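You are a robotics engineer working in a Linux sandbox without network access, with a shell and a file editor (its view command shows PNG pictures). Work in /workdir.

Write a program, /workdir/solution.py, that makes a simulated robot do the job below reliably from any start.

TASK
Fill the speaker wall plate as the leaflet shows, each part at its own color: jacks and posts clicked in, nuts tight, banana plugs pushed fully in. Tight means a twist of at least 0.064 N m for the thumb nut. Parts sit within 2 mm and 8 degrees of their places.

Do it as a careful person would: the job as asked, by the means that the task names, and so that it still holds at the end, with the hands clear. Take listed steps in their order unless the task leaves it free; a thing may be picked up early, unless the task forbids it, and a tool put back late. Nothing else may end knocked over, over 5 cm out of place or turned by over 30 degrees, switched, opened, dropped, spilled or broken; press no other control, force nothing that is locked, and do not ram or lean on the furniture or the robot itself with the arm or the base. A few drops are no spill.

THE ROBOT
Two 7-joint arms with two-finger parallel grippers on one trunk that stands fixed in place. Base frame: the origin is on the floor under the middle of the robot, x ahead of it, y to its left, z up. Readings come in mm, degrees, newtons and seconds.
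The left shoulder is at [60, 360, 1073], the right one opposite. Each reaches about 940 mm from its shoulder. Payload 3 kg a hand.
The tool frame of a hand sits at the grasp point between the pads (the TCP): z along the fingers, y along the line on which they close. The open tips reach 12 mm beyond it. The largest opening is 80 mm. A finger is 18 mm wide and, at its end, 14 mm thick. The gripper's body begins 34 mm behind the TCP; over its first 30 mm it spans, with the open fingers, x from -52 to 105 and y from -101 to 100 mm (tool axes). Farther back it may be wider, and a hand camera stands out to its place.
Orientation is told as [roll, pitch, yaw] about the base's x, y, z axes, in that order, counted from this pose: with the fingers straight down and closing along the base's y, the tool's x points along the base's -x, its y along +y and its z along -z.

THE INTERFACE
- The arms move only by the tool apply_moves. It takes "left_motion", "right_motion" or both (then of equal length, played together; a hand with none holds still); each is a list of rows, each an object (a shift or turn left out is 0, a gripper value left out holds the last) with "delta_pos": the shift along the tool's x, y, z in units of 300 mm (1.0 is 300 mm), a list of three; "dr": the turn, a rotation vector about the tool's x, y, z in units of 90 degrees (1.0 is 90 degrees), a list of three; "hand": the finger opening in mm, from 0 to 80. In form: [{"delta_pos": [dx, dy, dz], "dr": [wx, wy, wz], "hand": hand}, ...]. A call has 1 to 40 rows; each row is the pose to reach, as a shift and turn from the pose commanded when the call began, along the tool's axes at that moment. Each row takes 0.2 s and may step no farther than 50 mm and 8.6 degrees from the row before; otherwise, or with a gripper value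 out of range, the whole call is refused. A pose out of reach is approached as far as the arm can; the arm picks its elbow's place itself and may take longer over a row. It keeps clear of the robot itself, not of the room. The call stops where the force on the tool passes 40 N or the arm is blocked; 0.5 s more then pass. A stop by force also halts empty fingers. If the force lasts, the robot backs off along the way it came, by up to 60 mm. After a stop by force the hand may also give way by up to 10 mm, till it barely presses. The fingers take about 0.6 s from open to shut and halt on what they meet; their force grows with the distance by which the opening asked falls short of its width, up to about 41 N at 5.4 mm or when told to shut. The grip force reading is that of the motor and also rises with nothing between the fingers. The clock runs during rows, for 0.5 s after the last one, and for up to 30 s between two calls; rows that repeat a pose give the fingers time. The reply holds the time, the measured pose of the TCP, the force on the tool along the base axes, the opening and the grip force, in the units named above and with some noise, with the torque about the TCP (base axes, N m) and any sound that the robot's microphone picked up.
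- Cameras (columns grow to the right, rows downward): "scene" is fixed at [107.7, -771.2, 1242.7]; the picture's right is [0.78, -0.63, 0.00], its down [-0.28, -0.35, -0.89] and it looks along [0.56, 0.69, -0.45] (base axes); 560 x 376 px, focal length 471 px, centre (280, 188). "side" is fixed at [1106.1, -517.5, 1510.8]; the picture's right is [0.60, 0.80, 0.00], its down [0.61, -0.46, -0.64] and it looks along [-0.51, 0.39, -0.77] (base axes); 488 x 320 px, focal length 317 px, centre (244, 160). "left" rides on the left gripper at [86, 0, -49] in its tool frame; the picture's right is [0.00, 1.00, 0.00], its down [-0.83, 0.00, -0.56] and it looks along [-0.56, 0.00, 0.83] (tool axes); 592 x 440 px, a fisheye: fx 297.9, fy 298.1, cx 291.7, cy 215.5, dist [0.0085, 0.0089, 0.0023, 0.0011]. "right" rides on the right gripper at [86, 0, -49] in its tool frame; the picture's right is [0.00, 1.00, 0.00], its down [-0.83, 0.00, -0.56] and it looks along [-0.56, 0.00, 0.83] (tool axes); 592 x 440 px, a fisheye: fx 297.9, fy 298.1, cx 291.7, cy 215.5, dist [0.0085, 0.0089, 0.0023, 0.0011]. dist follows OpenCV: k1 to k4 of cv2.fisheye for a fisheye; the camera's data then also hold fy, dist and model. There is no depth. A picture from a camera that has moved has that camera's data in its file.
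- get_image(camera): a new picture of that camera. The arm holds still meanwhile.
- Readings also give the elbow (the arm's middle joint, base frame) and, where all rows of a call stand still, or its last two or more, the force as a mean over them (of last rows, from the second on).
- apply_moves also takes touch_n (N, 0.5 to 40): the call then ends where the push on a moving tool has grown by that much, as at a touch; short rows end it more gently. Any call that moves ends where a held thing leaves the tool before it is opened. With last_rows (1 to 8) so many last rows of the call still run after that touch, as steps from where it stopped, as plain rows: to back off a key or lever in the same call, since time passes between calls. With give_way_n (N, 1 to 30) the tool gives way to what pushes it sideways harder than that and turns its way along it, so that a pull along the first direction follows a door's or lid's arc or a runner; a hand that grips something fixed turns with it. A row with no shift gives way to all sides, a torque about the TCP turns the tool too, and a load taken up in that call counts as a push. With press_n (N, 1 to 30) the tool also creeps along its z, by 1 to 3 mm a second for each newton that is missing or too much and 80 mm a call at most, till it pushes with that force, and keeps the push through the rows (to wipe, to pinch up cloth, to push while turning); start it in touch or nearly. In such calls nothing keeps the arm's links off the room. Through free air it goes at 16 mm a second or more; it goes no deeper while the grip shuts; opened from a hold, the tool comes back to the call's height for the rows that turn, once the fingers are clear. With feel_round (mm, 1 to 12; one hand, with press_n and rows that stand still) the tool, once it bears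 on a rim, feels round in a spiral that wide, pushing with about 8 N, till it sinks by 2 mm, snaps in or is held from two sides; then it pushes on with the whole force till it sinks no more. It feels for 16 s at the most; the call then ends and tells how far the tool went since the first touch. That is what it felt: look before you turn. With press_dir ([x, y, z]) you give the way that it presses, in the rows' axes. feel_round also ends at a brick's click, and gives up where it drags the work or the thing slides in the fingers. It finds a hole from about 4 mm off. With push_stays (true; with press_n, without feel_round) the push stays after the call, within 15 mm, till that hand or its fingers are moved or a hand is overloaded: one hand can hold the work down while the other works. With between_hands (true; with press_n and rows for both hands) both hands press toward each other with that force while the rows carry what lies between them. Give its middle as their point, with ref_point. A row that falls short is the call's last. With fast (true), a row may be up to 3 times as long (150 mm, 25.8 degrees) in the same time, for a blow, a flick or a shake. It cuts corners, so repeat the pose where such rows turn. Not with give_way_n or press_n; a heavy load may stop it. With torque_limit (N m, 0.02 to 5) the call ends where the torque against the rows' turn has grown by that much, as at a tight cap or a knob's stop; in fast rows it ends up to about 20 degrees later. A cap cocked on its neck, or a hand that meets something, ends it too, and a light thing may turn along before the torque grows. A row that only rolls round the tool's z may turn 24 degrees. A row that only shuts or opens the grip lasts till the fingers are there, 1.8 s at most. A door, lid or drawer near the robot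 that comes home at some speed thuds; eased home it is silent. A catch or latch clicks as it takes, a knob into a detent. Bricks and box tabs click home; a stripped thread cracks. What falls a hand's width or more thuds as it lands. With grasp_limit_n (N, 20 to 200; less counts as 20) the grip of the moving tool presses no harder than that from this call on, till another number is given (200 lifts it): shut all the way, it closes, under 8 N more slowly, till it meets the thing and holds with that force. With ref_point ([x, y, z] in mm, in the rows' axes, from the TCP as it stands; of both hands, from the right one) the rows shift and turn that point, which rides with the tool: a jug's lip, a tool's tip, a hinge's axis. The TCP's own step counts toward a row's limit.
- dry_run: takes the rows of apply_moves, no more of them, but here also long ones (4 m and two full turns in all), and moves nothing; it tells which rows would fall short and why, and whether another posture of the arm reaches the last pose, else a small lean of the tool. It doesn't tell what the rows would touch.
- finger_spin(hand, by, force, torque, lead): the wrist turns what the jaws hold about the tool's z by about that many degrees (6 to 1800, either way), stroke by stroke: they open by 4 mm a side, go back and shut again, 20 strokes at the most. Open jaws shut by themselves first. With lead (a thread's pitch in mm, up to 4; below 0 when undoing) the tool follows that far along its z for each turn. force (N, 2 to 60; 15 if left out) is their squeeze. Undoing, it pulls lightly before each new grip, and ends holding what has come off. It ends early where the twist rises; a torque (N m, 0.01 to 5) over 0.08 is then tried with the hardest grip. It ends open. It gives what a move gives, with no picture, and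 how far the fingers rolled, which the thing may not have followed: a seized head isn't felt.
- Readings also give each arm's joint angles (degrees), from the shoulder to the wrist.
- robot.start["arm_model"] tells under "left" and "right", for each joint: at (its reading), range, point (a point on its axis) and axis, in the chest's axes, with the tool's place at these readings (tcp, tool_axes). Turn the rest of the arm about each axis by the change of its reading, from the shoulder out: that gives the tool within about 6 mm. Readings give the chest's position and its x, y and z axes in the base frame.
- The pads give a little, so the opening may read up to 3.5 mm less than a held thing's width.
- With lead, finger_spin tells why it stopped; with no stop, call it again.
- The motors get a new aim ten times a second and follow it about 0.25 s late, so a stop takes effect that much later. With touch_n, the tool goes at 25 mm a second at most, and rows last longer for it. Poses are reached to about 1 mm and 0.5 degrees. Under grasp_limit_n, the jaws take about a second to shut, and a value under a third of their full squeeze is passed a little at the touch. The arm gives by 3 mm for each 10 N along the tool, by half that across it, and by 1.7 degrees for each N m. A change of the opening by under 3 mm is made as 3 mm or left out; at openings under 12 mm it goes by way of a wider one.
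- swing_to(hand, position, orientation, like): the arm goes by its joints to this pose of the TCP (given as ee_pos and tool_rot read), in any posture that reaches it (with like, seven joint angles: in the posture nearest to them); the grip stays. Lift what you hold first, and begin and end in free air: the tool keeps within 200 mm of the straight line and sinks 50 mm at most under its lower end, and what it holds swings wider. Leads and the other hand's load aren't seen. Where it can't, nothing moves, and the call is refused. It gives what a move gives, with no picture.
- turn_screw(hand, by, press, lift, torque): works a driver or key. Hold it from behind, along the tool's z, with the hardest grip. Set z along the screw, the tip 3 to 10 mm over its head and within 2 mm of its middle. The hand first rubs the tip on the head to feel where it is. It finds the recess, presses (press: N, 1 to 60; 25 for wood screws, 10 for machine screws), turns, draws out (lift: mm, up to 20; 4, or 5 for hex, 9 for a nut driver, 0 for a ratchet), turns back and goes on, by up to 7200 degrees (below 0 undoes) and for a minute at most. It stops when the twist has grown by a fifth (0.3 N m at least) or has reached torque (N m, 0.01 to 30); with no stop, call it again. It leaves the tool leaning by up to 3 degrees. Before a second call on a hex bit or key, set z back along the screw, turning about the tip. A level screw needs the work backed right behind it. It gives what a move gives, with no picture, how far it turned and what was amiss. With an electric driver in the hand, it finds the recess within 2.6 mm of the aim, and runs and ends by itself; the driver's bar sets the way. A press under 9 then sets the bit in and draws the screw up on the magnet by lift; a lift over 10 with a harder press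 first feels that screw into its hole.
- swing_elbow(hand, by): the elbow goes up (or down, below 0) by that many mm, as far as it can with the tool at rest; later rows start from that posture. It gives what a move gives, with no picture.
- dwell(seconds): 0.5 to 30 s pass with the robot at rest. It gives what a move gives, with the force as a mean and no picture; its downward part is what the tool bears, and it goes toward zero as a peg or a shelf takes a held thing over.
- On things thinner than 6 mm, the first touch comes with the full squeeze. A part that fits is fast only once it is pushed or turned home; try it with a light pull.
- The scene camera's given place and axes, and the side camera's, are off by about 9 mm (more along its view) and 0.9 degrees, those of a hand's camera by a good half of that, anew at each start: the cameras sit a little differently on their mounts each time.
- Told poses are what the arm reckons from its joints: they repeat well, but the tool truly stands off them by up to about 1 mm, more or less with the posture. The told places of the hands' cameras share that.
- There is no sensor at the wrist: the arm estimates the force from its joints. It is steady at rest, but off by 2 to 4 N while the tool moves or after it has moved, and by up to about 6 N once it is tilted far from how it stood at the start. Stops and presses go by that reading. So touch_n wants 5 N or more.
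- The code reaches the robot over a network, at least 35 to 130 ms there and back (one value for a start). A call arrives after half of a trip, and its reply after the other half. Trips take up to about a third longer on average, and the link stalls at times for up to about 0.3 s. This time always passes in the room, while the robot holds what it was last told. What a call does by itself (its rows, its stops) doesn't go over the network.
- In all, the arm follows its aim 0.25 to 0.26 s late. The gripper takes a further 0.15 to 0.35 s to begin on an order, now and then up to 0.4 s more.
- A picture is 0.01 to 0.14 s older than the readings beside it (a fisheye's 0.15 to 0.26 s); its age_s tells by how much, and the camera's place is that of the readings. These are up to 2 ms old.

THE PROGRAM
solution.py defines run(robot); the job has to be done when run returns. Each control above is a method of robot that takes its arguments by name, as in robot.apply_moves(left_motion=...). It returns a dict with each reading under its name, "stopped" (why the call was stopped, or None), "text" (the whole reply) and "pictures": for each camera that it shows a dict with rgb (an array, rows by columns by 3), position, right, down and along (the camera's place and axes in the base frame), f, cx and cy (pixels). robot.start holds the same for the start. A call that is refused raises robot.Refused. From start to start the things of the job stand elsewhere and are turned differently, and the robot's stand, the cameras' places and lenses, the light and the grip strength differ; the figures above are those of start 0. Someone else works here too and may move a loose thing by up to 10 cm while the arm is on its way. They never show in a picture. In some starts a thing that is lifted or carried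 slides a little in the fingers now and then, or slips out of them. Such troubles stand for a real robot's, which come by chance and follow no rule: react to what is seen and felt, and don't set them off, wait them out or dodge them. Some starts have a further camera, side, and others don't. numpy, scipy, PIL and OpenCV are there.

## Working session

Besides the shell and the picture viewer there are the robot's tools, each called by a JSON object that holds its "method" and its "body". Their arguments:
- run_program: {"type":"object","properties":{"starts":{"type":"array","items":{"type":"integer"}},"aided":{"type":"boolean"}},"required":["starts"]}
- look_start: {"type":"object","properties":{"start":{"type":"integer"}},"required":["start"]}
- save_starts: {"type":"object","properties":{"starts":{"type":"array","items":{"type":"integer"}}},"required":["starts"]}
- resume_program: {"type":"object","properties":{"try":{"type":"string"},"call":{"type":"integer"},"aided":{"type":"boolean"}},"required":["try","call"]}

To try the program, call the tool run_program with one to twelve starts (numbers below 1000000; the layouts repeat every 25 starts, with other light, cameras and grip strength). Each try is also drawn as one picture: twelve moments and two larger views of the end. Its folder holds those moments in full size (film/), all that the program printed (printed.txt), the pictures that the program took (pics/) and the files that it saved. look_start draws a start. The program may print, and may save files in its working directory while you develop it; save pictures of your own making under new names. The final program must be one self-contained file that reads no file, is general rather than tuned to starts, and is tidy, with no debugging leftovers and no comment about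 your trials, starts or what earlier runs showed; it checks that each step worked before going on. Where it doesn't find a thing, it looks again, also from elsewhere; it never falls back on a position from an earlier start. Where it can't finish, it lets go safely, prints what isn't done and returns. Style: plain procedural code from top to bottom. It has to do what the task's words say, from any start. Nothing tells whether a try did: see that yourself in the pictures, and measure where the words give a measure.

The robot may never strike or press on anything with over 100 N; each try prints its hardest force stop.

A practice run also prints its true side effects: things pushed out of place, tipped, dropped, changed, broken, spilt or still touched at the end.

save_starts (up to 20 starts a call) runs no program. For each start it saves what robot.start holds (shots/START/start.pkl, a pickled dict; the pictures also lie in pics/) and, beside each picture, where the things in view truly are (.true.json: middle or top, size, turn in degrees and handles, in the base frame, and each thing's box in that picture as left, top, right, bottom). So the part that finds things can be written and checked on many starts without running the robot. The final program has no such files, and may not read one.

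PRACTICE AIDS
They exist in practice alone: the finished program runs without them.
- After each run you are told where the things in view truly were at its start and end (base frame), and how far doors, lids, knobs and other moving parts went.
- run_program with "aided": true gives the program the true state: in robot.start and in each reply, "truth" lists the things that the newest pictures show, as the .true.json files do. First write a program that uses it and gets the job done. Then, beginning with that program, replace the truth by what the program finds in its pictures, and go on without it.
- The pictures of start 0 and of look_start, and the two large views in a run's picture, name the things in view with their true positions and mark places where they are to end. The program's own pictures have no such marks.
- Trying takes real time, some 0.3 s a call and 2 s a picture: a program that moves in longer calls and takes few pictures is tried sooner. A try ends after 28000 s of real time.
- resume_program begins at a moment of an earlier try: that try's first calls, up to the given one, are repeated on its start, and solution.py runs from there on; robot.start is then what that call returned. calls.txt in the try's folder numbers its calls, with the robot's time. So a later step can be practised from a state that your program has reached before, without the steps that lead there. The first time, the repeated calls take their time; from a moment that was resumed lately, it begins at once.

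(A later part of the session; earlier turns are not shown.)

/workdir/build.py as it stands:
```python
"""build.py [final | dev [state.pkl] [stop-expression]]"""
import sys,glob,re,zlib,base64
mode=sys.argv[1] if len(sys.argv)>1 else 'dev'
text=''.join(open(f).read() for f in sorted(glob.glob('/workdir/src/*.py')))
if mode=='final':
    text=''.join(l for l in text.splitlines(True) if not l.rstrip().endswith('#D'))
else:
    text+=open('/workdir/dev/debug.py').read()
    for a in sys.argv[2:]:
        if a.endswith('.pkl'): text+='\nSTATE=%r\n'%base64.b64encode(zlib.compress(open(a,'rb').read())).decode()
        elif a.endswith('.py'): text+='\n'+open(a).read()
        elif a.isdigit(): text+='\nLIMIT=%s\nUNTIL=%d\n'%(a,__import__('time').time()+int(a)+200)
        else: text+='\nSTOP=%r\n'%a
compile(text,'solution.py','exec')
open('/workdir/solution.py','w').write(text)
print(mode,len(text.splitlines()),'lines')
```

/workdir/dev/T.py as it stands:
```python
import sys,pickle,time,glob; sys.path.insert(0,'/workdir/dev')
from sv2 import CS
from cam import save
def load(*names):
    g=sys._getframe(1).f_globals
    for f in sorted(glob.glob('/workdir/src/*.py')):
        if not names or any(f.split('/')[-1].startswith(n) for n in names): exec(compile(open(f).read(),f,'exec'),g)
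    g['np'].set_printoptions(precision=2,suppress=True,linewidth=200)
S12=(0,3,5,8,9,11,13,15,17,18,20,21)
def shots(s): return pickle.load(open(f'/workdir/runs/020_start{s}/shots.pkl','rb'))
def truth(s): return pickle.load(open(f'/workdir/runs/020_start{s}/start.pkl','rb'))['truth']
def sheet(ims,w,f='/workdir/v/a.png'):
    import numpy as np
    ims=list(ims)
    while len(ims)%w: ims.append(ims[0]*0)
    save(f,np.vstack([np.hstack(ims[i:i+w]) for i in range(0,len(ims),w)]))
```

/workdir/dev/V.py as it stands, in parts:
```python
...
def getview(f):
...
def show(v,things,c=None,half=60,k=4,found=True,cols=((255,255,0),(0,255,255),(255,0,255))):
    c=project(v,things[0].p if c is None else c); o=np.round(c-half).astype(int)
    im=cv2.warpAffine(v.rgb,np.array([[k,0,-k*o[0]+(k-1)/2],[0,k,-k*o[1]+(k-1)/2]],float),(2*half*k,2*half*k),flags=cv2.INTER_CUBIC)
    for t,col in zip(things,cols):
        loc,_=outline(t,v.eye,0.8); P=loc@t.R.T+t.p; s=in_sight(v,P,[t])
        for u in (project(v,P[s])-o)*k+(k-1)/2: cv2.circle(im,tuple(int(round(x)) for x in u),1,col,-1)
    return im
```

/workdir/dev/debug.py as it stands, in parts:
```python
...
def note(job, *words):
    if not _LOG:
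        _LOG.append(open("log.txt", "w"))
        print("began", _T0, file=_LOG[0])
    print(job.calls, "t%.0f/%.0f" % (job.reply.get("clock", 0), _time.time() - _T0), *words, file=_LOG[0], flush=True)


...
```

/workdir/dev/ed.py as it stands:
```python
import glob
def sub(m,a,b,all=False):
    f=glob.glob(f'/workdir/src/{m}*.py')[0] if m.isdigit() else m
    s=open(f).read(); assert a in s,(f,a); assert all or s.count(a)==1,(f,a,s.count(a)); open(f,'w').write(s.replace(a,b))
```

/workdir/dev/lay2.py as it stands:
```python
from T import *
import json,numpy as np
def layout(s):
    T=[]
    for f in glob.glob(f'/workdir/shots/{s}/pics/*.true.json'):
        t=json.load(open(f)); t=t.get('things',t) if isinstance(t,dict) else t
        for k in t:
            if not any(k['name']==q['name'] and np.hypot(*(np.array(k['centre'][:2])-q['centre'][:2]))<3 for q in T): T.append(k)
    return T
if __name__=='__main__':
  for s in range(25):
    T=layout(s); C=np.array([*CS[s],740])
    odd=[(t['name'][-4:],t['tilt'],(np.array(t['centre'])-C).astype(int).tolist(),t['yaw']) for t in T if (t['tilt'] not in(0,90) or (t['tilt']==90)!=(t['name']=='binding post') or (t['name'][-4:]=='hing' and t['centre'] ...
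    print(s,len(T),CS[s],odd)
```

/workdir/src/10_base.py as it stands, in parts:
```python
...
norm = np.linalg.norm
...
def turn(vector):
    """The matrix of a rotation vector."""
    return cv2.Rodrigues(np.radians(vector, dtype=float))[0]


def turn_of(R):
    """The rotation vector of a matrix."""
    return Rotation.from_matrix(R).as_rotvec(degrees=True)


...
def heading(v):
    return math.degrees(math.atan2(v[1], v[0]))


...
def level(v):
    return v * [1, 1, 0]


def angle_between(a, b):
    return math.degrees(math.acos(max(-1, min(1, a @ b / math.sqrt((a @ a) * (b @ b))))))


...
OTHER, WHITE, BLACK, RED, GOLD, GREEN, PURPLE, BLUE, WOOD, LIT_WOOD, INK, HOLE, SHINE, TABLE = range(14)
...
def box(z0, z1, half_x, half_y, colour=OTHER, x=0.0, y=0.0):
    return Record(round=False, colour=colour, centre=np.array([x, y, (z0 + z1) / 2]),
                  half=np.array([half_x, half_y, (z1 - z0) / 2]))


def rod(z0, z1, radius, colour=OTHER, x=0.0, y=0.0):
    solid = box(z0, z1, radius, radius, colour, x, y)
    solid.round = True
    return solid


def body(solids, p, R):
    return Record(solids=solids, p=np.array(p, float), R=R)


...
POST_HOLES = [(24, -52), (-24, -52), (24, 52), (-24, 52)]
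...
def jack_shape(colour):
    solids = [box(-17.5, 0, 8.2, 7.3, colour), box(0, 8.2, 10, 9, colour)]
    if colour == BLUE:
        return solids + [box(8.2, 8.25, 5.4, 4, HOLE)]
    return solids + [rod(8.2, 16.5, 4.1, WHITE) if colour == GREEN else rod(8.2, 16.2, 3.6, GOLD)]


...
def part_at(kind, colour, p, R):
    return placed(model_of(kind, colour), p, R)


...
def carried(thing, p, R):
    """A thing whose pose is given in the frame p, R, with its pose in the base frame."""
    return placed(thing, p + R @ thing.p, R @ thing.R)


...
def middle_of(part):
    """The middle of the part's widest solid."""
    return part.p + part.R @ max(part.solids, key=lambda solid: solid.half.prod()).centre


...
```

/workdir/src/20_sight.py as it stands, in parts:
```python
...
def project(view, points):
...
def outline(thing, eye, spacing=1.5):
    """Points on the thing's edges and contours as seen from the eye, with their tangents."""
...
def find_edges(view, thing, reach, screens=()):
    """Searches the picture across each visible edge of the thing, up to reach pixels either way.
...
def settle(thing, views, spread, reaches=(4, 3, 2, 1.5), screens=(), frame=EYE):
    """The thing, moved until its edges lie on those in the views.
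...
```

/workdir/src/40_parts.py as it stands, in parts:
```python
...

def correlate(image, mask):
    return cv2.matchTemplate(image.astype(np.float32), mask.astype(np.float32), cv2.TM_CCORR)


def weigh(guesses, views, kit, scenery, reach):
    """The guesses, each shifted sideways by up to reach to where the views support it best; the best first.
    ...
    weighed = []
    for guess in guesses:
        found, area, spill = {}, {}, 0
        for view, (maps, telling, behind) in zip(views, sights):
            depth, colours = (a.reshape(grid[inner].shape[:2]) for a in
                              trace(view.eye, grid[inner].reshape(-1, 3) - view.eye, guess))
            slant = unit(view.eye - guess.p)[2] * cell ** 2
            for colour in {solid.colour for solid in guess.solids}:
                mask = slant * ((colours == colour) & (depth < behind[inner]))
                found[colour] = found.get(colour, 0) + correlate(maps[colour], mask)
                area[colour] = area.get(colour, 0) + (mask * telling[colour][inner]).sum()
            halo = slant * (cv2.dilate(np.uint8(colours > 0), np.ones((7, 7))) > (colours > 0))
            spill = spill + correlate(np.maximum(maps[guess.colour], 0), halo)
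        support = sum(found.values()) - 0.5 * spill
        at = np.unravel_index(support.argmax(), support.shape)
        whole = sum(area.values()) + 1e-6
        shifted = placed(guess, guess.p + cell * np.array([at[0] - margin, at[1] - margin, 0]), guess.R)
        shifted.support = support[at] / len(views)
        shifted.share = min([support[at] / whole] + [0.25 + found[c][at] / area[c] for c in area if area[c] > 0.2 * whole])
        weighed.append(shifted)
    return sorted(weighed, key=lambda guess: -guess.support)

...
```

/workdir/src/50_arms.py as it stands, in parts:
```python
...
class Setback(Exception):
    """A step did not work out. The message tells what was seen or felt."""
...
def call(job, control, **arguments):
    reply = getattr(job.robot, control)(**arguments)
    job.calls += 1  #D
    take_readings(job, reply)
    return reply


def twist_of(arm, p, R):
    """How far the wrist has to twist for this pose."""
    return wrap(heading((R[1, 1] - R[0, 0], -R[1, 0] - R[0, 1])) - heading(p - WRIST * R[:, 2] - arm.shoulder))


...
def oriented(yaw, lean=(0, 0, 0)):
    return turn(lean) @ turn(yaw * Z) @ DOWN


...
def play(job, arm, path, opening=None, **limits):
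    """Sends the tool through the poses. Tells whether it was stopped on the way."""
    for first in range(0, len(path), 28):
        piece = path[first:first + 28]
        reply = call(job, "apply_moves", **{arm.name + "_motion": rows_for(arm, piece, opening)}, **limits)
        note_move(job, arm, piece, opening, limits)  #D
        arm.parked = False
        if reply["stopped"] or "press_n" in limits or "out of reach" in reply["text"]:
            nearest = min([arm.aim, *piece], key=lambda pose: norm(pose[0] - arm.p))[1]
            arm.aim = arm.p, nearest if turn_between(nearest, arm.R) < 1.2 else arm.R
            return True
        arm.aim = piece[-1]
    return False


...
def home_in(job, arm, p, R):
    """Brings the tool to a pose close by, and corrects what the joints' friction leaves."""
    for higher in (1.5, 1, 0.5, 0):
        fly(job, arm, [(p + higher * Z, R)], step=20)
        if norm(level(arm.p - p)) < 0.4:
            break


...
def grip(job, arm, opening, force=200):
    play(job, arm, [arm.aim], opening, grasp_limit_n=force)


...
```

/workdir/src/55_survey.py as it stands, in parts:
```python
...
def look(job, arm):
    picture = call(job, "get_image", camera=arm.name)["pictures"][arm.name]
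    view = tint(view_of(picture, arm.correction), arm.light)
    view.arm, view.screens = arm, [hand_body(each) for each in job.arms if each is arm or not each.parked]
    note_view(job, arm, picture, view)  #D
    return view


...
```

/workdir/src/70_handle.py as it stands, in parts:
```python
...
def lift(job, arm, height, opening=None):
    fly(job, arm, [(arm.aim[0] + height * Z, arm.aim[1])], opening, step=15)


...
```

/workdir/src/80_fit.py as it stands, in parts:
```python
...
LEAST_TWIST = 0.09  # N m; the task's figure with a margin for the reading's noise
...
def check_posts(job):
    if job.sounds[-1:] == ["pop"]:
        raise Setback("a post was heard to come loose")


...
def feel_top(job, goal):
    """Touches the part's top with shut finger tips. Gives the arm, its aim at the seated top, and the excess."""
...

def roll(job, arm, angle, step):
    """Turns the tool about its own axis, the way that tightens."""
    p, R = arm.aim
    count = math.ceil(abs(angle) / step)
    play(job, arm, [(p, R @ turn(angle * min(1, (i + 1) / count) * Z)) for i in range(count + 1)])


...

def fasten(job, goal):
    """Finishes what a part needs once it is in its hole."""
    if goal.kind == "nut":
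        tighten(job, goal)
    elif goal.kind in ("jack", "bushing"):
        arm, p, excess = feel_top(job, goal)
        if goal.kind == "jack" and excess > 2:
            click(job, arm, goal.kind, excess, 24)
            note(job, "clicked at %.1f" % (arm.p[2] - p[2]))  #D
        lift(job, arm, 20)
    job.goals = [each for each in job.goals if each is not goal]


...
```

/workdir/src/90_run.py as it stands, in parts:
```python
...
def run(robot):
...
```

```bash
cd /workdir/dev; cp deta.pkl deta.bak; cat > p2.py <<'E'
import cProfile,pstats,sys,resource
sys.argv=['t12.py','8','x']
cProfile.run(open('t12.py').read(),'/tmp/p')
pstats.Stats('/tmp/p').sort_stats('cumtime').print_stats('workdir',22)
print(resource.getrusage(resource.RUSAGE_SELF).ru_maxrss/1e3,'MB')
E
python3 p2.py | cut -c1-170 | grep -v "^$" | head -35; grep "STEP" ../runs/034_start22/log.txt | cut -c1-90 | head -50
```

```text
8 19 t 1.1 39.9 n 137 minshare 0.48 minmatch 0.48 false 0.12 err [-0.12 -0.11 -0.33] [0.57 0.46 0.5 ] []
    extra [('jack', 'purple', [140, 301, 10], '84 0.88 0.63'), ('jack', 'green', [100, 209, 9], '84 0.85 0.55'), ('jack', 'blue', [82, 103, 17], '0 0.66 0.55')]
Sat Dec 26 04:59:25 2026    /tmp/p
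         5347909 function calls (5328501 primitive calls) in 44.991 seconds
   Ordered by: cumulative time
   List reduced from 2789 to 102 due to restriction <'workdir'>
   List reduced from 102 to 22 due to restriction <22>
   ncalls  tottime  percall  cumtime  percall filename:lineno(function)
        1    0.010    0.010   39.695   39.695 /workdir/src/40_parts.py:205(detect)
      156    2.782    0.018   27.154    0.174 /workdir/src/40_parts.py:137(weigh)
    32361    0.163    0.000   14.615    0.000 /workdir/src/40_parts.py:133(correlate)
    25923    9.477    0.000   11.241    0.000 /workdir/src/20_sight.py:38(trace)
       19    0.002    0.000    8.277    0.436 /workdir/src/40_parts.py:188(decide)
       41    0.002    0.000    7.692    0.188 /workdir/src/40_parts.py:177(refine)
       43    0.016    0.000    7.478    0.174 /workdir/src/20_sight.py:206(settle)
      469    0.315    0.001    6.105    0.013 /workdir/src/40_parts.py:19(evidence)
     3159    0.570    0.000    5.129    0.002 /workdir/src/20_sight.py:58(in_sight)
    32801    1.750    0.000    3.615    0.000 /workdir/src/20_sight.py:22(project)
     9147    0.129    0.000    3.262    0.000 /workdir/src/20_sight.py:222(softened)
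     9190    0.072    0.000    2.932    0.000 /workdir/src/20_sight.py:218(errors)
      516    0.221    0.000    2.767    0.005 /workdir/src/20_sight.py:165(find_edges)
    27570    0.316    0.000    2.550    0.000 /workdir/src/20_sight.py:201(edge_errors)
       76    0.082    0.001    2.173    0.029 /workdir/src/40_parts.py:95(likely_places)
      163    0.028    0.000    2.043    0.013 /workdir/src/40_parts.py:172(closest_views)
        1    0.001    0.001    1.814    1.814 /workdir/dev/fs.py:40(tinted)
       13    0.509    0.039    1.660    0.128 /workdir/src/20_sight.py:97(tint)
     1011    0.106    0.000    1.138    0.001 /workdir/src/20_sight.py:125(tints_at)
    14699    0.024    0.000    1.137    0.000 /workdir/src/20_sight.py:33(sample)
        1    0.000    0.000    1.121    1.121 /workdir/dev/fs.py:1(<module>)
        1    0.003    0.003    1.102    1.102 /workdir/src/40_parts.py:74(surroundings)
233.632 MB
0 t0/0 STEP goals 0 held [None, None]
52 t148/748 STEP goals 19 held [None, None]
62 t193/812 STEP goals 19 held [None, ('jack', 'move')]
67 t204/833 STEP goals 19 held [None, None]
79 t227/868 STEP goals 19 held [('jack', 'hand over'), None]
89 t253/917 STEP goals 19 held [None, ('jack', 'fit')]
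99 t268/943 STEP goals 19 held [None, None]
107 t280/963 STEP goals 18 held [None, None]
118 t302/995 STEP goals 18 held [('jack', 'move'), None]
123 t315/1017 STEP goals 18 held [None, None]
135 t337/1049 STEP goals 18 held [('jack', 'hand over'), None]
146 t364/1097 STEP goals 18 held [None, ('jack', 'fit')]
155 t381/1123 STEP goals 18 held [None, None]
164 t394/1142 STEP goals 17 held [None, None]
164 t394/1143 STEP goals 17 held [None, None]
200 t449/1260 STEP goals 17 held [None, None]
200 t449/1261 STEP goals 17 held [None, None]
236 t532/1398 STEP goals 17 held [None, None]
236 t532/1399 STEP goals 17 held [None, None]
272 t615/1543 STEP goals 17 held [None, None]
272 t615/1544 STEP goals 17 held [None, None]
308 t697/1669 STEP goals 17 held [None, None]
308 t697/1670 STEP goals 17 held [None, None]
344 t776/1791 STEP goals 17 held [None, None]
344 t776/1792 STEP goals 17 held [None, None]
```

```bash
cd /workdir/dev; python3 - <<'E'
from ed import sub
sub('40','''def correlate(image, mask):
    return cv2.matchTemplate(image.astype(np.float32), mask.astype(np.float32), cv2.TM_CCORR)
''','''def correlate(image, mask):
    """The image's sum under the mask, for each place that the mask can have on it."""
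    shifts = np.subtract(image.shape, mask.shape) + 1
    return np.lib.stride_tricks.sliding_window_view(image, shifts)[mask].sum(0)
''')
sub('40','''                mask = slant * ((colours == colour) & (depth < behind[inner]))
                found[colour] = found.get(colour, 0) + correlate(maps[colour], mask)
                area[colour] = area.get(colour, 0) + (mask * telling[colour][inner]).sum()
            halo = slant * (cv2.dilate(np.uint8(colours > 0), np.ones((7, 7))) > (colours > 0))
            spill = spill + correlate(np.maximum(maps[guess.colour], 0), halo)
''','''                mask = (colours == colour) & (depth < behind[inner])
                found[colour] = found.get(colour, 0) + slant * correlate(maps[colour], mask)
                area[colour] = area.get(colour, 0) + slant * telling[colour][inner][mask].sum()
            halo = cv2.dilate(np.uint8(colours > 0), np.ones((7, 7))) > (colours > 0)
            spill = spill + slant * correlate(np.maximum(maps[guess.colour], 0), halo)
''')
E
python3 p2.py | cut -c1-170 | grep -v "^$" | head -15
```

```text
8 19 t 1.0 21.8 n 137 minshare 0.48 minmatch 0.48 false 0.12 err [-0.12 -0.11 -0.33] [0.57 0.46 0.5 ] []
    extra [('jack', 'purple', [140, 301, 10], '84 0.88 0.63'), ('jack', 'green', [100, 209, 9], '84 0.85 0.55'), ('jack', 'blue', [82, 103, 17], '0 0.66 0.55')]
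Sat Dec 26 05:00:02 2026    /tmp/p
         6027499 function calls (6008093 primitive calls) in 25.982 seconds
   Ordered by: cumulative time
   List reduced from 2794 to 102 due to restriction <'workdir'>
   List reduced from 102 to 22 due to restriction <22>
   ncalls  tottime  percall  cumtime  percall filename:lineno(function)
        1    0.009    0.009   21.591   21.591 /workdir/src/40_parts.py:207(detect)
      156    1.170    0.007   10.317    0.066 /workdir/src/40_parts.py:139(weigh)
    25923    7.513    0.000    8.834    0.000 /workdir/src/20_sight.py:38(trace)
       19    0.001    0.000    6.872    0.362 /workdir/src/40_parts.py:190(decide)
       41    0.002    0.000    6.483    0.158 /workdir/src/40_parts.py:179(refine)
       43    0.012    0.000    6.291    0.146 /workdir/src/20_sight.py:206(settle)
      469    0.271    0.001    5.429    0.012 /workdir/src/40_parts.py:19(evidence)
```

```bash
cd /workdir/dev; python3 - <<'E'
from ed import sub
s=open('../src/80_fit.py').read()
a=s.index('def roll(job, arm, angle, step):'); b=s.index('def fasten(job, goal):')
s=s[:a]+'''def rolling(p, R, angle, step):
    """Poses that turn the tool about its own axis; angles above 0 tighten."""
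    count = math.ceil(abs(angle) / step + 1e-6)
    return [(p, R @ turn(angle * i / count * Z)) for i in range(count + 1)]


def rub_down(job, arm, p, height):
    """Spins the nut on with shut finger tips that rest lightly on it. Gives the height that they end at.

    Rubbing it bears far less on the post than a grip that is a little off its axis would.
    """
    above, on = p + (height + 4) * Z, p + (height - 1.8) * Z
    back = rolling(above, arm.aim[1], twist_of(arm, *arm.aim) - 120, 23)
    forth = rolling(on, back[-1][1], 240, 23)
    play(job, arm, back[:1] + back + forth[:1] + forth + forth[-1:], 0)
    note(job, "rubbed %.1f" % (arm.p[2] - p[2]), level(arm.p - p))  #D
    check_posts(job)
    return arm.p[2] - p[2]


def twist_nut(job, arm, p):
    """Gives the nut a short turn between the finger tips. Gives the twist with which it resisted."""
    def torque():
        call(job, "dwell", seconds=1.0)
        return arm.torque[2]

    home_in(job, arm, p, oriented(heading(p - arm.shoulder) + 8))
    grip(job, arm, 0, 20)
    play(job, arm, rolling(*arm.aim, 16, 3))
    turning = torque()
    grip(job, arm, 25)
    twist = turning - torque()
    note(job, "twist %.2f" % twist, level(arm.p - p))  #D
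    check_posts(job)
    return twist


def tighten(job, goal):
    """Runs the nut down its thread, and twists it till it has twice resisted hard enough."""
    arm, p, excess = feel_top(job, goal)
    heights = [excess]
    for _ in range(3):
        while len(heights) < 12 and (len(heights) < 3 or heights[-3] - heights[-1] > 0.6):
            heights.append(rub_down(job, arm, p, heights[-1]))
        lift(job, arm, 6)
        play(job, arm, rolling(*arm.aim, twist_of(arm, *arm.aim) - 8, 23), 25)
        twists = []
        while len(twists) < 3 + 2 * sum(twist > LEAST_TWIST for twist in twists):
            twists.append(twist_nut(job, arm, p + (heights[-1] - 4.8) * Z))
            if min([0, *twists][-2:]) > LEAST_TWIST:
                lift(job, arm, 25)
                return
        lift(job, arm, 12)
        heights = heights[-1:]
    raise Setback("the nut does not come tight")


'''+s[b:]
open('../src/80_fit.py','w').write(s)
sub('50','for first in range(0, len(path), 28):\n        piece = path[first:first + 28]','for first in range(0, len(path), 30):\n        piece = path[first:first + 30]')
E
cat > x_mini.py <<'E'
_gb = get_bearings
def get_bearings(job):
    first = job.goals is None
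    _gb(job)
    if first:
        hole = POST_HOLES[int(job.kit.p[0] / 50 + job.kit.p[1] / -50) % 4]
        job.goals = [g for g in job.goals if g.kind != "jack" and g.hole == hole]
E
cat > x_nut.py <<'E'
def _truth(job, arm, p, tag):
    look(job, arm)
    note(job, "   T", tag, [(t["name"][:5], t["centre"][2], t["yaw"], t["tilt"]) for t in job.truth if np.hypot(*(np.array(t["centre"]) - p)[:2]) < 6])
def _tz(job, arm, tag, n=2):
    v = []
    for _ in range(n):
        r = call(job, "dwell", seconds=0.5); v.append(float(arm.torque[2]))
    note(job, "   Tz", tag, v, "F", r[arm.name + "_contact_force"], "rot", r[arm.name + "_tool_rot"], "grip", r[arm.name + "_grasp_force"], "o", arm.opening, "z", arm.p[2])
    return np.mean(v)
def tighten(job, goal):
    arm, p, excess = feel_top(job, goal)
    heights = [excess]
    while len(heights) < 10 and (len(heights) < 3 or heights[-3] - heights[-1] > 0.6):
        heights.append(rub_down(job, arm, p, heights[-1])); _truth(job, arm, p, "rub")
    lift(job, arm, 6)
    play(job, arm, rolling(*arm.aim, twist_of(arm, *arm.aim) - 8, 23), 25)
    for depth, force, angle in ((4.8, 20, 16), (4.8, 20, 16), (7, 20, 16), (7, 20, 16), (10, 20, 16), (10, 20, 8), (4.8, 20, 30)):
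        q = p + (heights[-1] - depth) * Z
        home_in(job, arm, q, oriented(heading(p - arm.shoulder) + 8))
        _tz(job, arm, "before", 1)
        grip(job, arm, 0, force); a = _tz(job, arm, "shut")
        play(job, arm, rolling(*arm.aim, angle, 3)); b = _tz(job, arm, "turned")
        grip(job, arm, 25); c = _tz(job, arm, "open")
        _truth(job, arm, p, "depth %s force %s angle %s: %.2f %.2f" % (depth, force, angle, b - a, b - c))
        if job.sounds[-1:] == ["pop"]: break
    lift(job, arm, 35)
E
cd ..; python3 build.py dev 'job.doubt>=12' 1500 dev/x_mini.py dev/x_nut.py
```

```text
dev 1905 lines
```

```bash
cd /workdir/runs; for r in 032_start22 033_start22 033_start8 034_start22 034_start5 034_start18; do grep -h " held \(jack\|post\|nut\|bush\|plug\)\| lowered\| felt" $r/log.txt | grep -v STEP | cut -d' ' -f1,3- | sed 's/  */ /g' | cut -c1-150 | head -48; echo; done
```

```text
66 held jack match 0.62 shift [-0.33 0.08 1.45] turn [-0.03 -2.13 -0.01] tilt 2 
68 lowered 15.6 [1.25 0.12 0. ]
70 felt 5.8 [1.54 0.28 0. ]
99 held jack match 0.44 shift [-2.05 -0.77 1.69] turn [-0.05 1.6 0.03] tilt 42 
109 held jack match 0.56 shift [-0.23 0.15 -0.35] turn [ 0.07 -2.85 -0.03] tilt 3 
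114 lowered 12.6 [1.09 0.03 0. ]
116 felt 6.6 [ 1.07 -0.11 0. ]
156 held jack match 0.40 shift [-0.29 -1.49 1.09] turn [-0.05 1.3 0.07] tilt 43 
166 held jack match 0.56 shift [-0.66 -0.21 0.07] turn [ 0.31 -3.19 -0.09] tilt 3 
168 lowered 13.8 [1.04 0.37 0. ]
170 felt 7.5 [0.74 0.42 0. ]
196 held bushing match 0.36 shift [-0.39 -0.41 -0.79] turn [-0.01 -2.28 -0. ] tilt 2 | true off [ 0.4 -0.2 -1.6] tilt 0 yaw 76.0
201 lowered 0.5 [-0.07 -0.13 0. ]

82 held jack match 0.39 shift [-1.25 -0.14 0.54] turn [-0.02 1.4 -0.01] tilt 43 
92 held jack match 0.61 shift [-0.66 -0.04 0.55] turn [ 0.06 -2.91 -0.04] tilt 3 
97 lowered 9.9 [0.97 0.48 0. ]
139 held jack match 0.51 shift [-1.8 -0.46 0.77] turn [-0.03 4.31 0.05] tilt 44 
149 held jack match 0.63 shift [-0.76 -0.03 1.06] turn [ 0.01 -3.62 -0.01] tilt 4 
151 lowered 17.6 [-0.31 0.49 0. ]
153 felt 6.7 [1.17 0.12 0. ]

89 held jack match 0.48 shift [-1. -0.29 0.95] turn [-0.01 1.46 -0.03] tilt 42 
99 held jack match 0.53 shift [-0.74 0.15 0.49] turn [-0.1 -2.79 0.02] tilt 3 
101 lowered 17.5 [-0.02 -0.19 0. ]
103 felt 5.9 [1.17 0.08 0. ]
143 held jack match 0.59 shift [-1.22 -0.6 0.51] turn [0.02 3.94 0.04] tilt 44 
153 held jack match 0.55 shift [-0.29 0.06 -0.39] turn [ 0.02 -2.79 0. ] tilt 3 
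158 lowered 17.7 [-0.04 -0.05 0. ]
160 felt 7.5 [ 0.3 -0.17 0. ]
222 held jack match 0.47 shift [-2.45 0.41 1.41] turn [-0.08 1.04 -0.01] tilt 42 
232 held jack match 0.59 shift [-0.58 0.07 -0.46] turn [-0.12 -3.59 0.02] tilt 4 
234 lowered 17.0 [-0.11 0.04 0. ]
236 felt 10.5 [2.63 0.34 0. ]
295 held jack match 0.44 shift [ 0.55 -0.13 0.91] turn [-0.23 0.12 0.07] tilt 0 
297 lowered 20.4 [ 0.5 -0.25 0. ]
299 felt 8.4 [ 1.24 -0.41 0. ]
325 held bushing match 0.29 shift [-0.13 -0.18 0.19] turn [-0.03 -0.17 -0. ] tilt 0 | true off [0.2 0.3 0.1] tilt 3 yaw -127.0
327 lowered 0.1 [-0.08 -0.28 0. ]
350 held bushing match 0.37 shift [ 0.96 0.18 -0.09] turn [-0.01 -2.87 -0. ] tilt 3 | true off [ 1.1 -1. -1.3] tilt 0 yaw 163.0
352 lowered 6.1 [-0.36 0.13 0. ]
354 felt 0.7 [-0.82 0.37 0. ]
377 held bushing match 0.27 shift [0.75 0.46 0.71] turn [-0.03 -3.49 -0. ] tilt 3 | true off [ 1.2 -2.5 -2.7] tilt 1 yaw 19.0
382 lowered 8.8 [-0.76 0.19 0. ]
384 felt 1.8 [-1.11 1.76 0. ]
407 held bushing match 0.43 shift [-0.31 -0.18 -0.2 ] turn [-0.01 -2.43 -0. ] tilt 2 | true off [ 0.6 -0.4 -1.1] tilt 1 yaw 33.0
410 lowered 0.9 [0.21 0.33 0. ]
435 held post match 0.44 shift [0.11 0.11 0.23] turn [-0.09 -0.12 -0. ] tilt 0 | true off [-0.2 0.1 -1.1] tilt 2 yaw 80.0
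437 lowered 1.5 [-0.4 0.13 0. ]
454 held post match 0.55 shift [0.88 0.14 0.87] turn [ 0.04 -1.52 0. ] tilt 2 | true off [ 1.3 0.1 -1.9] tilt 1 yaw 65.0
456 lowered 21.2 [0.85 0.31 0. ]
458 felt 0.5 [-1.51 0.41 0. ]
492 held post match 0.46 shift [-0.76 0.24 0.25] turn [ 0. -1.7 -0.03] tilt 43 | true off [ 0.8 -1.2 -1.2] tilt 45 yaw 90.0
502 held post match 0.56 shift [0.95 0.4 0.73] turn [-0.01 -2.29 -0. ] tilt 2 | true off [ 0.8 -1.7 -1.6] tilt 0 yaw 50.0
504 lowered 3.0 [-0.01 0.53 0. ]
586 held post match 0.39 shift [-0.86 0.47 1.34] turn [-0. -1.81 -0.01] tilt 47 | true off [ 0.5 -1.5 -1.2] tilt 47 yaw 35.0
596 held post match 0.47 shift [-0.36 0.06 0.4 ] turn [ 0.02 -2.31 0. ] tilt 2 | true off [ 0.5 -0.8 -1.1] tilt 0 yaw 27.0
598 lowered 2.0 [-0.24 0.11 0. ]
617 held nut match 0.43 shift [-0.44 -0.08 0.25] turn [-0.04 -1.31 -0. ] tilt 1 | true off [ 0.3 -0. -0.5] tilt 1 yaw 76.0
619 lowered 2.9 [0.18 0.02 0. ]

83 held jack match 0.64 shift [-1.7 -1.08 0.58] turn [-0.02 -1.78 0. ] tilt 41 
93 held jack match 0.62 shift [-0.1 -0.5 0.16] turn [ 0.15 -2.33 -0.07] tilt 2 
95 lowered 12.9 [0.19 0.13 0. ]
97 felt 7.6 [0.08 0.15 0. ]
136 held jack match 0.48 shift [-1.12 1. 0.76] turn [ 0.01 5.67 -0.06] tilt 49 
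146 held jack match 0.61 shift [-0.75 -0.63 0.91] turn [ 0.02 -2.84 -0.04] tilt 3 
148 lowered 5.9 [1.54 0.09 0. ]
192 held jack match 0.54 shift [-2.66 -1.23 1.66] turn [-0.08 1.24 0.03] tilt 42 
202 held jack match 0.59 shift [-0.83 0.09 1.03] turn [ 0.08 -1.85 -0.06] tilt 2 
207 lowered 10.9 [0.23 0.36 0. ]
230 held bushing match 0.35 shift [0.7 0.47 0.29] turn [ 0.01 -0.55 0. ] tilt 1 | true off [ 2.2 1.3 -0.7] tilt 0 yaw -9.0
235 lowered 6.0 [-0.25 0.41 0. ]
237 felt 0.1 [-0.95 -0.38 0. ]
259 held bushing match 0.38 shift [ 0.41 -0.03 -0.11] turn [-0.01 -1.79 -0. ] tilt 2 | true off [ 1.5 1.1 -1.3] tilt 1 yaw -119.0
264 lowered 6.2 [-0.27 0.12 0. ]
266 felt 0.2 [-1.77 -0.04 0. ]
289 held bushing match 0.41 shift [ 0.09 -0.02 -0.49] turn [-0. -1.99 -0. ] tilt 2 | true off [ 1.6 0.6 -0.8] tilt 0 yaw -65.0
291 lowered 6.8 [ 0.26 -0.58 0. ]
293 felt 1.0 [-0.47 -0.66 0. ]
315 held bushing match 0.36 shift [ 0.58 -0.33 -0.14] turn [ 0.01 -0.92 0. ] tilt 1 | true off [ 0.9 1.3 -1. ] tilt 0 yaw 21.0
317 lowered 6.3 [-0.21 0.05 0. ]
319 felt 0.6 [-1.28 -0.01 0. ]
343 held post match 0.55 shift [ 0.83 -0.09 0.87] turn [-0.03 -0.79 -0. ] tilt 1 | true off [ 2. 1.4 -1.5] tilt 2 yaw 65.0
348 lowered 21.1 [-0.02 0.11 0. ]
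350 felt 1.9 [-0.12 -0.65 0. ]
368 held post match 0.48 shift [-0.62 -0.36 -0.19] turn [-0.07 -0.8 -0. ] tilt 1 | true off [ 0.3 0.7 -0.6] tilt 1 yaw 30.0
370 lowered 1.7 [0.04 0.39 0. ]
437 held post match 0.43 shift [0.62 1.14 0.04] turn [ 0. -1.37 -0.04] tilt 43 | true off [ 0.3 0.6 -0.1] tilt 45 yaw -88.0
447 held post match 0.51 shift [-1.1 -0.47 -0.04] turn [ 0.03 -1.6 0. ] tilt 2 | true off [-0.2 1.1 0.4] tilt 0 yaw -128.0
450 lowered 0.8 [ 0.32 -0.33 0. ]
512 held post match 0.44 shift [-0.39 -1.06 0.09] turn [-0. 0.28 0.01] tilt 42 | true off [1. 1. 0.2] tilt 42 yaw -90.0
522 held post match 0.48 shift [-0.2 -0.41 -0.4 ] turn [-0.01 -0.78 -0. ] tilt 1 | true off [ 1.1 -0.2 -1. ] tilt 1 yaw -169.0
527 lowered 2.3 [0.02 0.52 0. ]
545 held nut match 0.47 shift [-0.09 0.09 -0.44] turn [-0.01 -5.29 -0. ] tilt 5 | true off [ 1.7 1.6 -1.7] tilt 1 yaw 164.0
550 lowered 13.5 [0.71 0.21 0. ]
552 felt 4.6 [-0.44 -0.33 0. ]
```

```bash
cd /workdir/dev; tail -n +15 V.py; cat > h1.py <<'E'
from V import *
L=[('034_start18',93),('034_start5',99),('034_start22',92),('034_start18',230),('034_start18',259),('034_start18',343),('034_start5',454),('034_start18',545)]
ims=[]
for r,n in L:
    v=getview(f'/workdir/runs/{r}/v{n:04d}.pkl'); a=v.arm
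    pr=carried(a.held,a.p,a.R)
    s=settle(pr,[v],(1,.4,.6,.2,2,.2),(6,4,3,2,1.5),frame=a.R)
    s2=settle(pr,[v],(1.5,.8,1.5,.2,.2,.2),(6,4,3,2,1.5),frame=a.R)
    print(r,n,pr.kind,a.held.p,'| %.2f'%s.match,(s.p-pr.p)@a.R,turn_of(a.R.T@s.R@pr.R.T@a.R),'| %.2f'%s2.match,(s2.p-pr.p)@a.R, v.d['correction'])
    ims.append(show(v,[s2],c=middle_of(pr),half=55,k=4))
sheet(ims,4)
E
python3 h1.py
```

```text
def show(v,things,c=None,half=60,k=4,found=True,cols=((255,255,0),(0,255,255),(255,0,255))):
    c=project(v,things[0].p if c is None else c); o=np.round(c-half).astype(int)
    im=cv2.warpAffine(v.rgb,np.array([[k,0,-k*o[0]+(k-1)/2],[0,k,-k*o[1]+(k-1)/2]],float),(2*half*k,2*half*k),flags=cv2.INTER_CUBIC)
    for t,col in zip(things,cols):
        loc,_=outline(t,v.eye,0.8); P=loc@t.R.T+t.p; s=in_sight(v,P,[t])
        for u in (project(v,P[s])-o)*k+(k-1)/2: cv2.circle(im,tuple(int(round(x)) for x in u),1,col,-1)
    return im
034_start18 93 jack [ 0.44 -0.   17.36] | 0.61 [-0.15 -0.52  0.21] [ 0.14 -2.3  -0.06] | 0.52 [-0.17 -0.48  0.48] [ 3.85  7.07  2.15  0.19  0.11 -0.15]
034_start5 99 jack [-0.44  0.   17.41] | 0.52 [-0.74  0.15  0.48] [-0.1  -2.79  0.02] | 0.40 [-0.93  0.13  0.47] [ -5.25  -0.06 -14.29   0.08   0.09   0.29]
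034_start22 92 jack [-0.05  0.   16.86] | 0.61 [-0.67 -0.05  0.55] [ 0.05 -2.91 -0.04] | 0.39 [-0.12 -0.01  0.47] [ 0.12  1.23 -7.78  0.05 -0.5   0.2 ]
034_start18 230 bushing [-0.09  0.   13.73] | 0.35 [0.7  0.46 0.29] [ 0.01 -0.54  0.  ] | 0.33 [1.02 0.58 0.1 ] [ 3.85  7.07  2.15  0.19  0.11 -0.15]
034_start18 259 bushing [ 0.16 -0.   14.12] | 0.40 [ 0.39 -0.04 -0.09] [-0.   -1.81 -0.  ] | 0.37 [ 1.68 -0.01 -0.84] [ 3.85  7.07  2.15  0.19  0.11 -0.15]
034_start18 343 post [-0.86  0.   24.09] | 0.55 [ 0.83 -0.09  0.87] [-0.03 -0.8  -0.  ] | 0.57 [ 0.23 -0.15  1.56] [ 3.85  7.07  2.15  0.19  0.11 -0.15]
034_start5 454 post [-0.49  0.   24.03] | 0.54 [0.87 0.14 0.88] [ 0.04 -1.51  0.  ] | 0.53 [-0.25  0.15  2.17] [ -5.25  -0.06 -14.29   0.08   0.09   0.29]
034_start18 545 nut [ 0.18 -0.   19.63] | 0.46 [-0.06  0.09 -0.45] [-0.   -5.26 -0.  ] | 0.39 [ 0.38  0.14 -0.28] [ 3.85  7.07  2.15  0.19  0.11 -0.15]
```

View /workdir/v/a.png

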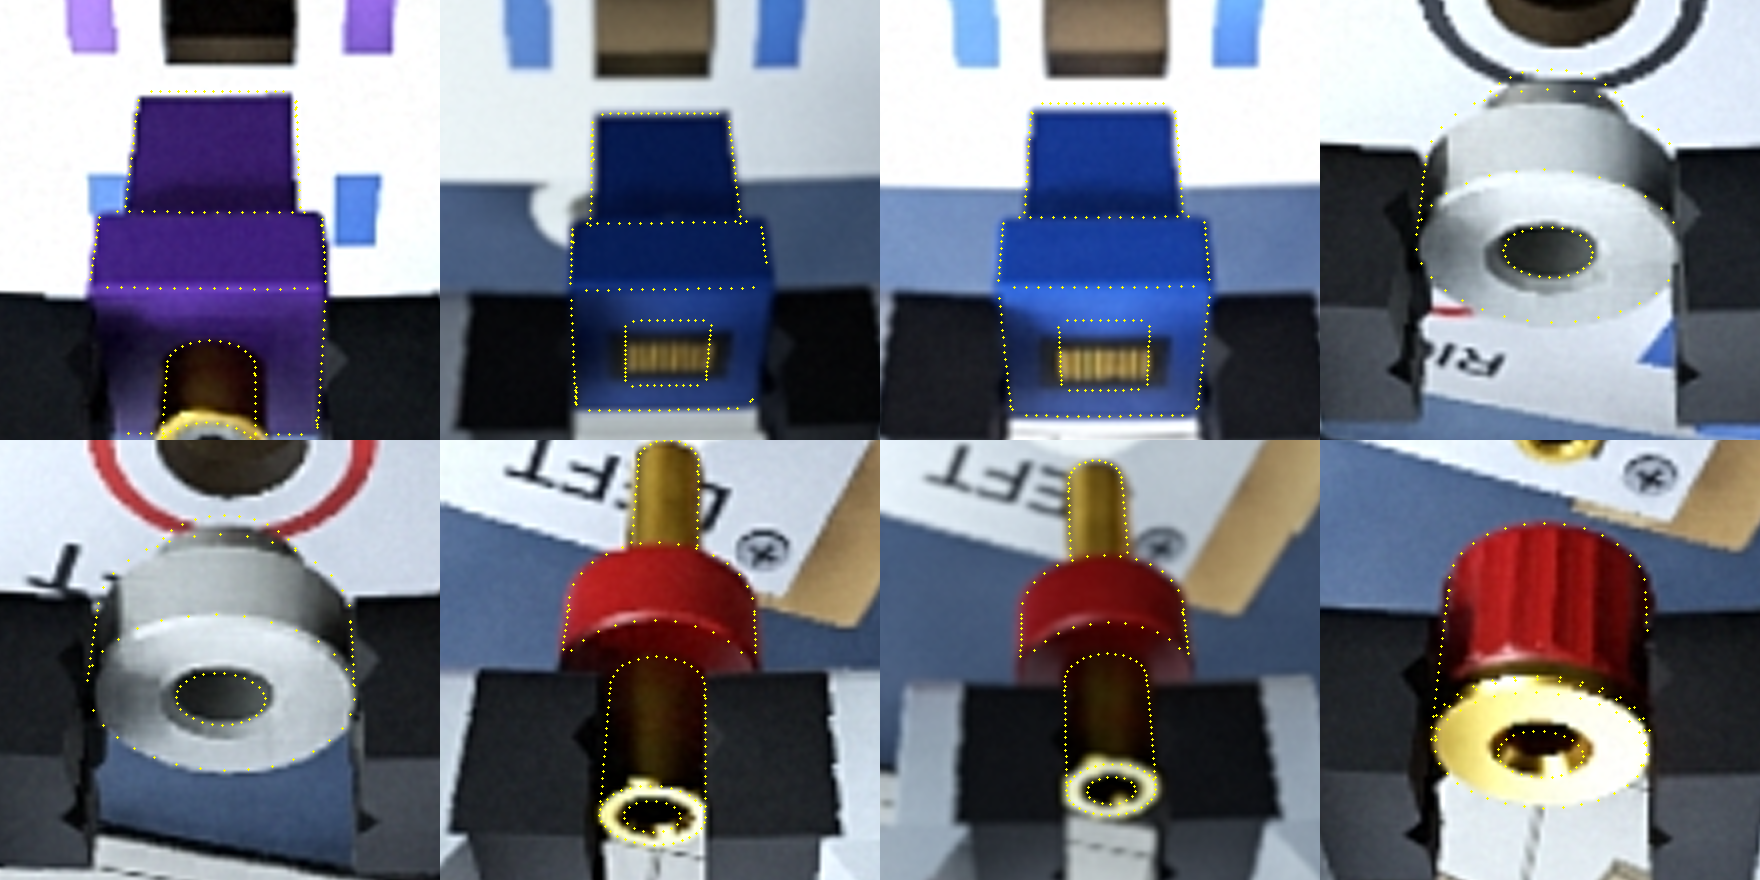

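```bash
cd /workdir/dev; cat > h2.py <<'E'
from V import *
import re
L={}
for r in '033_start22 033_start8 034_start22 034_start5 034_start18'.split():
    for l in open(f'/workdir/runs/{r}/log.txt'):
        m=re.match(r'(\d+) \S+ held (\w+) match .* tilt (\d+) ',l.split('|')[0])
        if m and int(m[3])<10: L.setdefault(m[2],[]).append((r,int(m[1])))
        if int((l.split()+['0'])[0]) >700 if l[0].isdigit() else False: break
SH={'jack':(lambda d,c:[box(-d[0],0,d[1],d[2],c),box(0,d[3],d[4],d[5],c)]+jack_shape(c)[2:],[17.5,8.2,7.3,8.2,10,9]),
 'bushing':(lambda d,c:[rod(-d[0],0,d[1],c),rod(0,d[2],d[3],c),rod(d[2],d[2]+.05,d[4],HOLE)],[6.2,6.4,8.1,10.5,3.5]),
 'post':(lambda d,c:[rod(-d[0],0,d[1],GOLD),rod(0,d[2],d[3],c),rod(d[2],d[4],d[5],GOLD),rod(d[4],d[4]+.05,d[6],HOLE)],[22,3.2,9.5,8.5,23,4.1,2.2]),
 'nut':(lambda d,c:[rod(0,d[0],d[1],c),rod(d[0],d[2],d[3],SHINE),rod(d[2],d[2]+.05,d[4],HOLE)],[16,8.6,17.2,8.2,3.3])}
def data(kind):
    out=[]
    for r,n in L[kind]:
        v=getview(f'/workdir/runs/{r}/v{n:04d}.pkl'); a=v.arm
        if a.held: out.append((r,n,v,carried(a.held,a.p,a.R)))
    return out
if __name__=='__main__':
  for kind in sys.argv[1:]:
    D=data(kind); f,d0=SH[kind]; d0=np.array(d0); nd=len(d0); sp=np.array([1,.6,.8,1.0])
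    def thing(x,i):
        _,_,v,pr=D[i]; q=x[nd+4*i:nd+4*i+4]*sp; R=v.arm.R
        return body(f(d0+x[:nd],pr.colour),pr.p+R@q[:3],turn(R[:,1]*q[3])@pr.R)
    x=np.zeros(nd+4*len(D))
    for reach in (5,3,2,1.5,1.5):
        A=[];b=[]
        for i,(_,_,v,_) in enumerate(D):
            th=thing(x,i); loc,px,ac,cl=find_edges(v,th,reach); allloc,_=outline(th,v.eye)
            idx=[int(norm(allloc-l,axis=1).argmin()) for l in loc]
            def res(t):
                l,_=outline(t,v.eye)
                if len(l)!=len(allloc): return None
                return ((project(v,l[idx]@t.R.T+t.p)-px)*ac).sum(1)
            e=res(th); w=cl/np.sqrt(1+(e/(.3*reach))**2)/(.3*reach)
            J=np.zeros((len(e),len(x)))
            for k in [*range(nd),*range(nd+4*i,nd+4*i+4)]:
                for h in (1e-5,-1e-5):
                    e2=res(thing(x+h*np.eye(len(x))[k],i))
                    if e2 is not None: J[:,k]=(e2-e)/h; break
            A.append(J*w[:,None]); b.append(-e*w)
        pri=np.r_[np.full(nd,3.),np.full(len(x)-nd,4.)]
        x=x+np.linalg.lstsq(np.vstack(A+[np.diag(pri)]),np.concatenate(b+[-pri*x]),rcond=None)[0]
    q=x[nd:].reshape(-1,4)*sp
    print(kind,len(D),d0,'->',d0+x[:nd],'mean',q.mean(0),'sd',q.std(0))
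E
python3 h2.py jack bushing post nut
```

```text
jack 12 [17.5  8.2  7.3  8.2 10.   9. ] -> [16.93  8.02  7.07  7.83 10.42  9.13] mean [ 0.01 -0.06  0.07 -0.09] sd [0.35 0.26 0.25 0.14]
bushing 9 [ 6.2  6.4  8.1 10.5  3.5] -> [ 6.17  6.15  7.83 10.67  3.9 ] mean [-0.09 -0.08 -0.08 -0.04] sd [0.2  0.13 0.2  0.15]
post 8 [22.   3.2  9.5  8.5 23.   4.1  2.2] -> [21.5   3.48  9.18  8.59 22.42  3.55  2.24] mean [ 0.05 -0.07  0.05 -0.03] sd [0.61 0.29 0.29 0.16]
nut 2 [16.   8.6 17.2  8.2  3.3] -> [16.34  8.8  16.43  8.73  3.68] mean [-0.2   0.13 -0.14  0.01] sd [0.01 0.1  0.02 0.18]
```

```bash
cd /workdir/dev; python3 - <<'E'
from ed import sub
sub('10','''    solids = [box(-17.5, 0, 8.2, 7.3, colour), box(0, 8.2, 10, 9, colour)]
    if colour == BLUE:
        return solids + [box(8.2, 8.25, 5.4, 4, HOLE)]
    return solids + [rod(8.2, 16.5, 4.1, WHITE) if colour == GREEN else rod(8.2, 16.2, 3.6, GOLD)]
''','''    solids = [box(-17, 0, 8.05, 7.1, colour), box(0, 7.9, 10.4, 9.1, colour)]
    if colour == BLUE:
        return solids + [box(7.9, 7.95, 3.7, 5.5, HOLE)]
    return solids + [rod(7.9, 16.2, 4.1, WHITE) if colour == GREEN else rod(7.9, 16, 3.6, GOLD)]
''')
sub('10','''[rod(-22, 0, 3.2, GOLD), rod(0, 9.5, 8.5, colour), rod(9.5, 23, 4.1, GOLD), rod(23, 23.05, 2.2, HOLE)]''','''[rod(-21.6, 0, 3.4, GOLD), rod(0, 9.2, 8.6, colour), rod(9.2, 22.5, 3.8, GOLD), rod(22.5, 22.55, 2.2, HOLE)]''')
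sub('10','''[rod(-6.2, 0, 6.4, colour), rod(0, 8.1, 10.5, colour), rod(8.1, 8.15, 3.5, HOLE)]''','''[rod(-6.2, 0, 6.2, colour), rod(0, 7.8, 10.65, colour), rod(7.8, 7.85, 3.9, HOLE)]''')
sub('10','''[rod(0, 16, 8.6, colour), rod(16, 17.2, 8.2, SHINE), rod(17.2, 17.25, 3.3, HOLE)]''','''[rod(0, 15.8, 8.75, colour), rod(15.8, 16.5, 8.6, SHINE), rod(16.5, 16.55, 3.6, HOLE)]''')
sub('10','in_rack=17.5','in_rack=17.2')
E
cat > h3.py <<'E'
from h2 import *
ims=[]
for kind in sys.argv[1:]:
  for r,n,v,pr in data(kind):
    a=v.arm; pr=part_at(pr.kind,pr.colour,pr.p,pr.R)
    s=settle(pr,[v],(1,.5,.7,.2,2,.2),(6,4,3,2,1.5),frame=a.R)
    t=[t for t in v.d['truth'] if kind in t['name'] and norm(t['centre']-s.p)<20]
    print(r,n,kind,'%.2f'%s.match,(s.p-pr.p)@a.R,turn_of(a.R.T@s.R@pr.R.T@a.R)[1].round(1),'tilt %.1f'%angle_between(s.R[:,2],Z),t and t[0]['tilt'])
    ims.append(show(v,[s],c=middle_of(pr),half=55,k=2))
sheet(ims,8)
E
python3 h3.py jack bushing post nut
```

```text
033_start8 66 jack 0.74 [0.95 0.06 0.44] 0.0 tilt 0.1 []
033_start8 109 jack 0.58 [ 0.34  0.16 -0.69] -0.6 tilt 0.8 []
033_start8 166 jack 0.58 [-0.46 -0.2   0.01] -0.9 tilt 1.1 []
034_start22 92 jack 0.74 [ 0.12 -0.02 -0.17] -0.7 tilt 0.5 []
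034_start22 149 jack 0.63 [-0.45 -0.    0.85] -1.2 tilt 1.3 []
034_start5 99 jack 0.73 [-0.04  0.24 -0.2 ] -0.4 tilt 0.5 []
034_start5 153 jack 0.62 [-0.15  0.11 -0.43] -0.5 tilt 0.4 []
034_start5 232 jack 0.59 [-0.3   0.06 -0.65] -1.1 tilt 1.3 []
034_start5 295 jack 0.47 [ 0.48 -0.2   1.2 ] 2.9 tilt 2.9 []
034_start18 93 jack 0.76 [-0.11 -0.56  0.26] 0.1 tilt 0.0 []
034_start18 146 jack 0.64 [-0.12 -0.7   0.41] -0.4 tilt 0.5 []
034_start18 202 jack 0.72 [-0.09  0.22  0.11] -0.3 tilt 0.3 []
033_start8 196 bushing 0.37 [-0.87 -0.55 -0.82] -1.8 tilt 2.0 0
034_start5 325 bushing 0.31 [-0.8  -0.35  0.02] -1.1 tilt 1.2 3
034_start5 350 bushing 0.32 [-0.39  0.19  0.25] -1.0 tilt 1.0 0
034_start5 377 bushing 0.33 [0.72 0.77 0.76] -3.4 tilt 3.3 1
034_start5 407 bushing 0.54 [-0.87 -0.19 -0.12] -2.0 tilt 2.0 1
034_start18 230 bushing 0.39 [0.48 0.5  0.43] 1.2 tilt 1.2 0
034_start18 259 bushing 0.41 [-0.01 -0.03 -0.04] -1.5 tilt 1.4 1
034_start18 289 bushing 0.48 [-0.46 -0.05 -0.37] -1.5 tilt 1.8 0
034_start18 315 bushing 0.40 [-0.1  -0.28  0.27] 0.3 tilt 0.2 0
034_start5 435 post 0.48 [-0.03  0.11  0.23] 0.6 tilt 0.7 2
034_start5 454 post 0.54 [0.58 0.08 1.1 ] -0.3 tilt 0.3 1
034_start5 502 post 0.58 [0.9  0.45 0.6 ] -1.4 tilt 1.4 0
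034_start5 596 post 0.58 [-0.3   0.18  0.16] -1.5 tilt 1.7 0
034_start18 343 post 0.54 [ 0.46 -0.1   1.03] -0.2 tilt 0.1 2
034_start18 368 post 0.46 [-0.87 -0.39 -0.09] -0.1 tilt 0.4 1
034_start18 447 post 0.61 [-1.33 -0.58  0.05] -0.8 tilt 1.1 0
034_start18 522 post 0.49 [-0.61 -0.42 -0.17] -0.1 tilt 0.3 1
034_start5 617 nut 0.61 [-0.24  0.01 -0.24] -0.9 tilt 1.1 1
034_start18 545 nut 0.45 [-0.09  0.17 -0.2 ] -0.3 tilt 0.3 1
```

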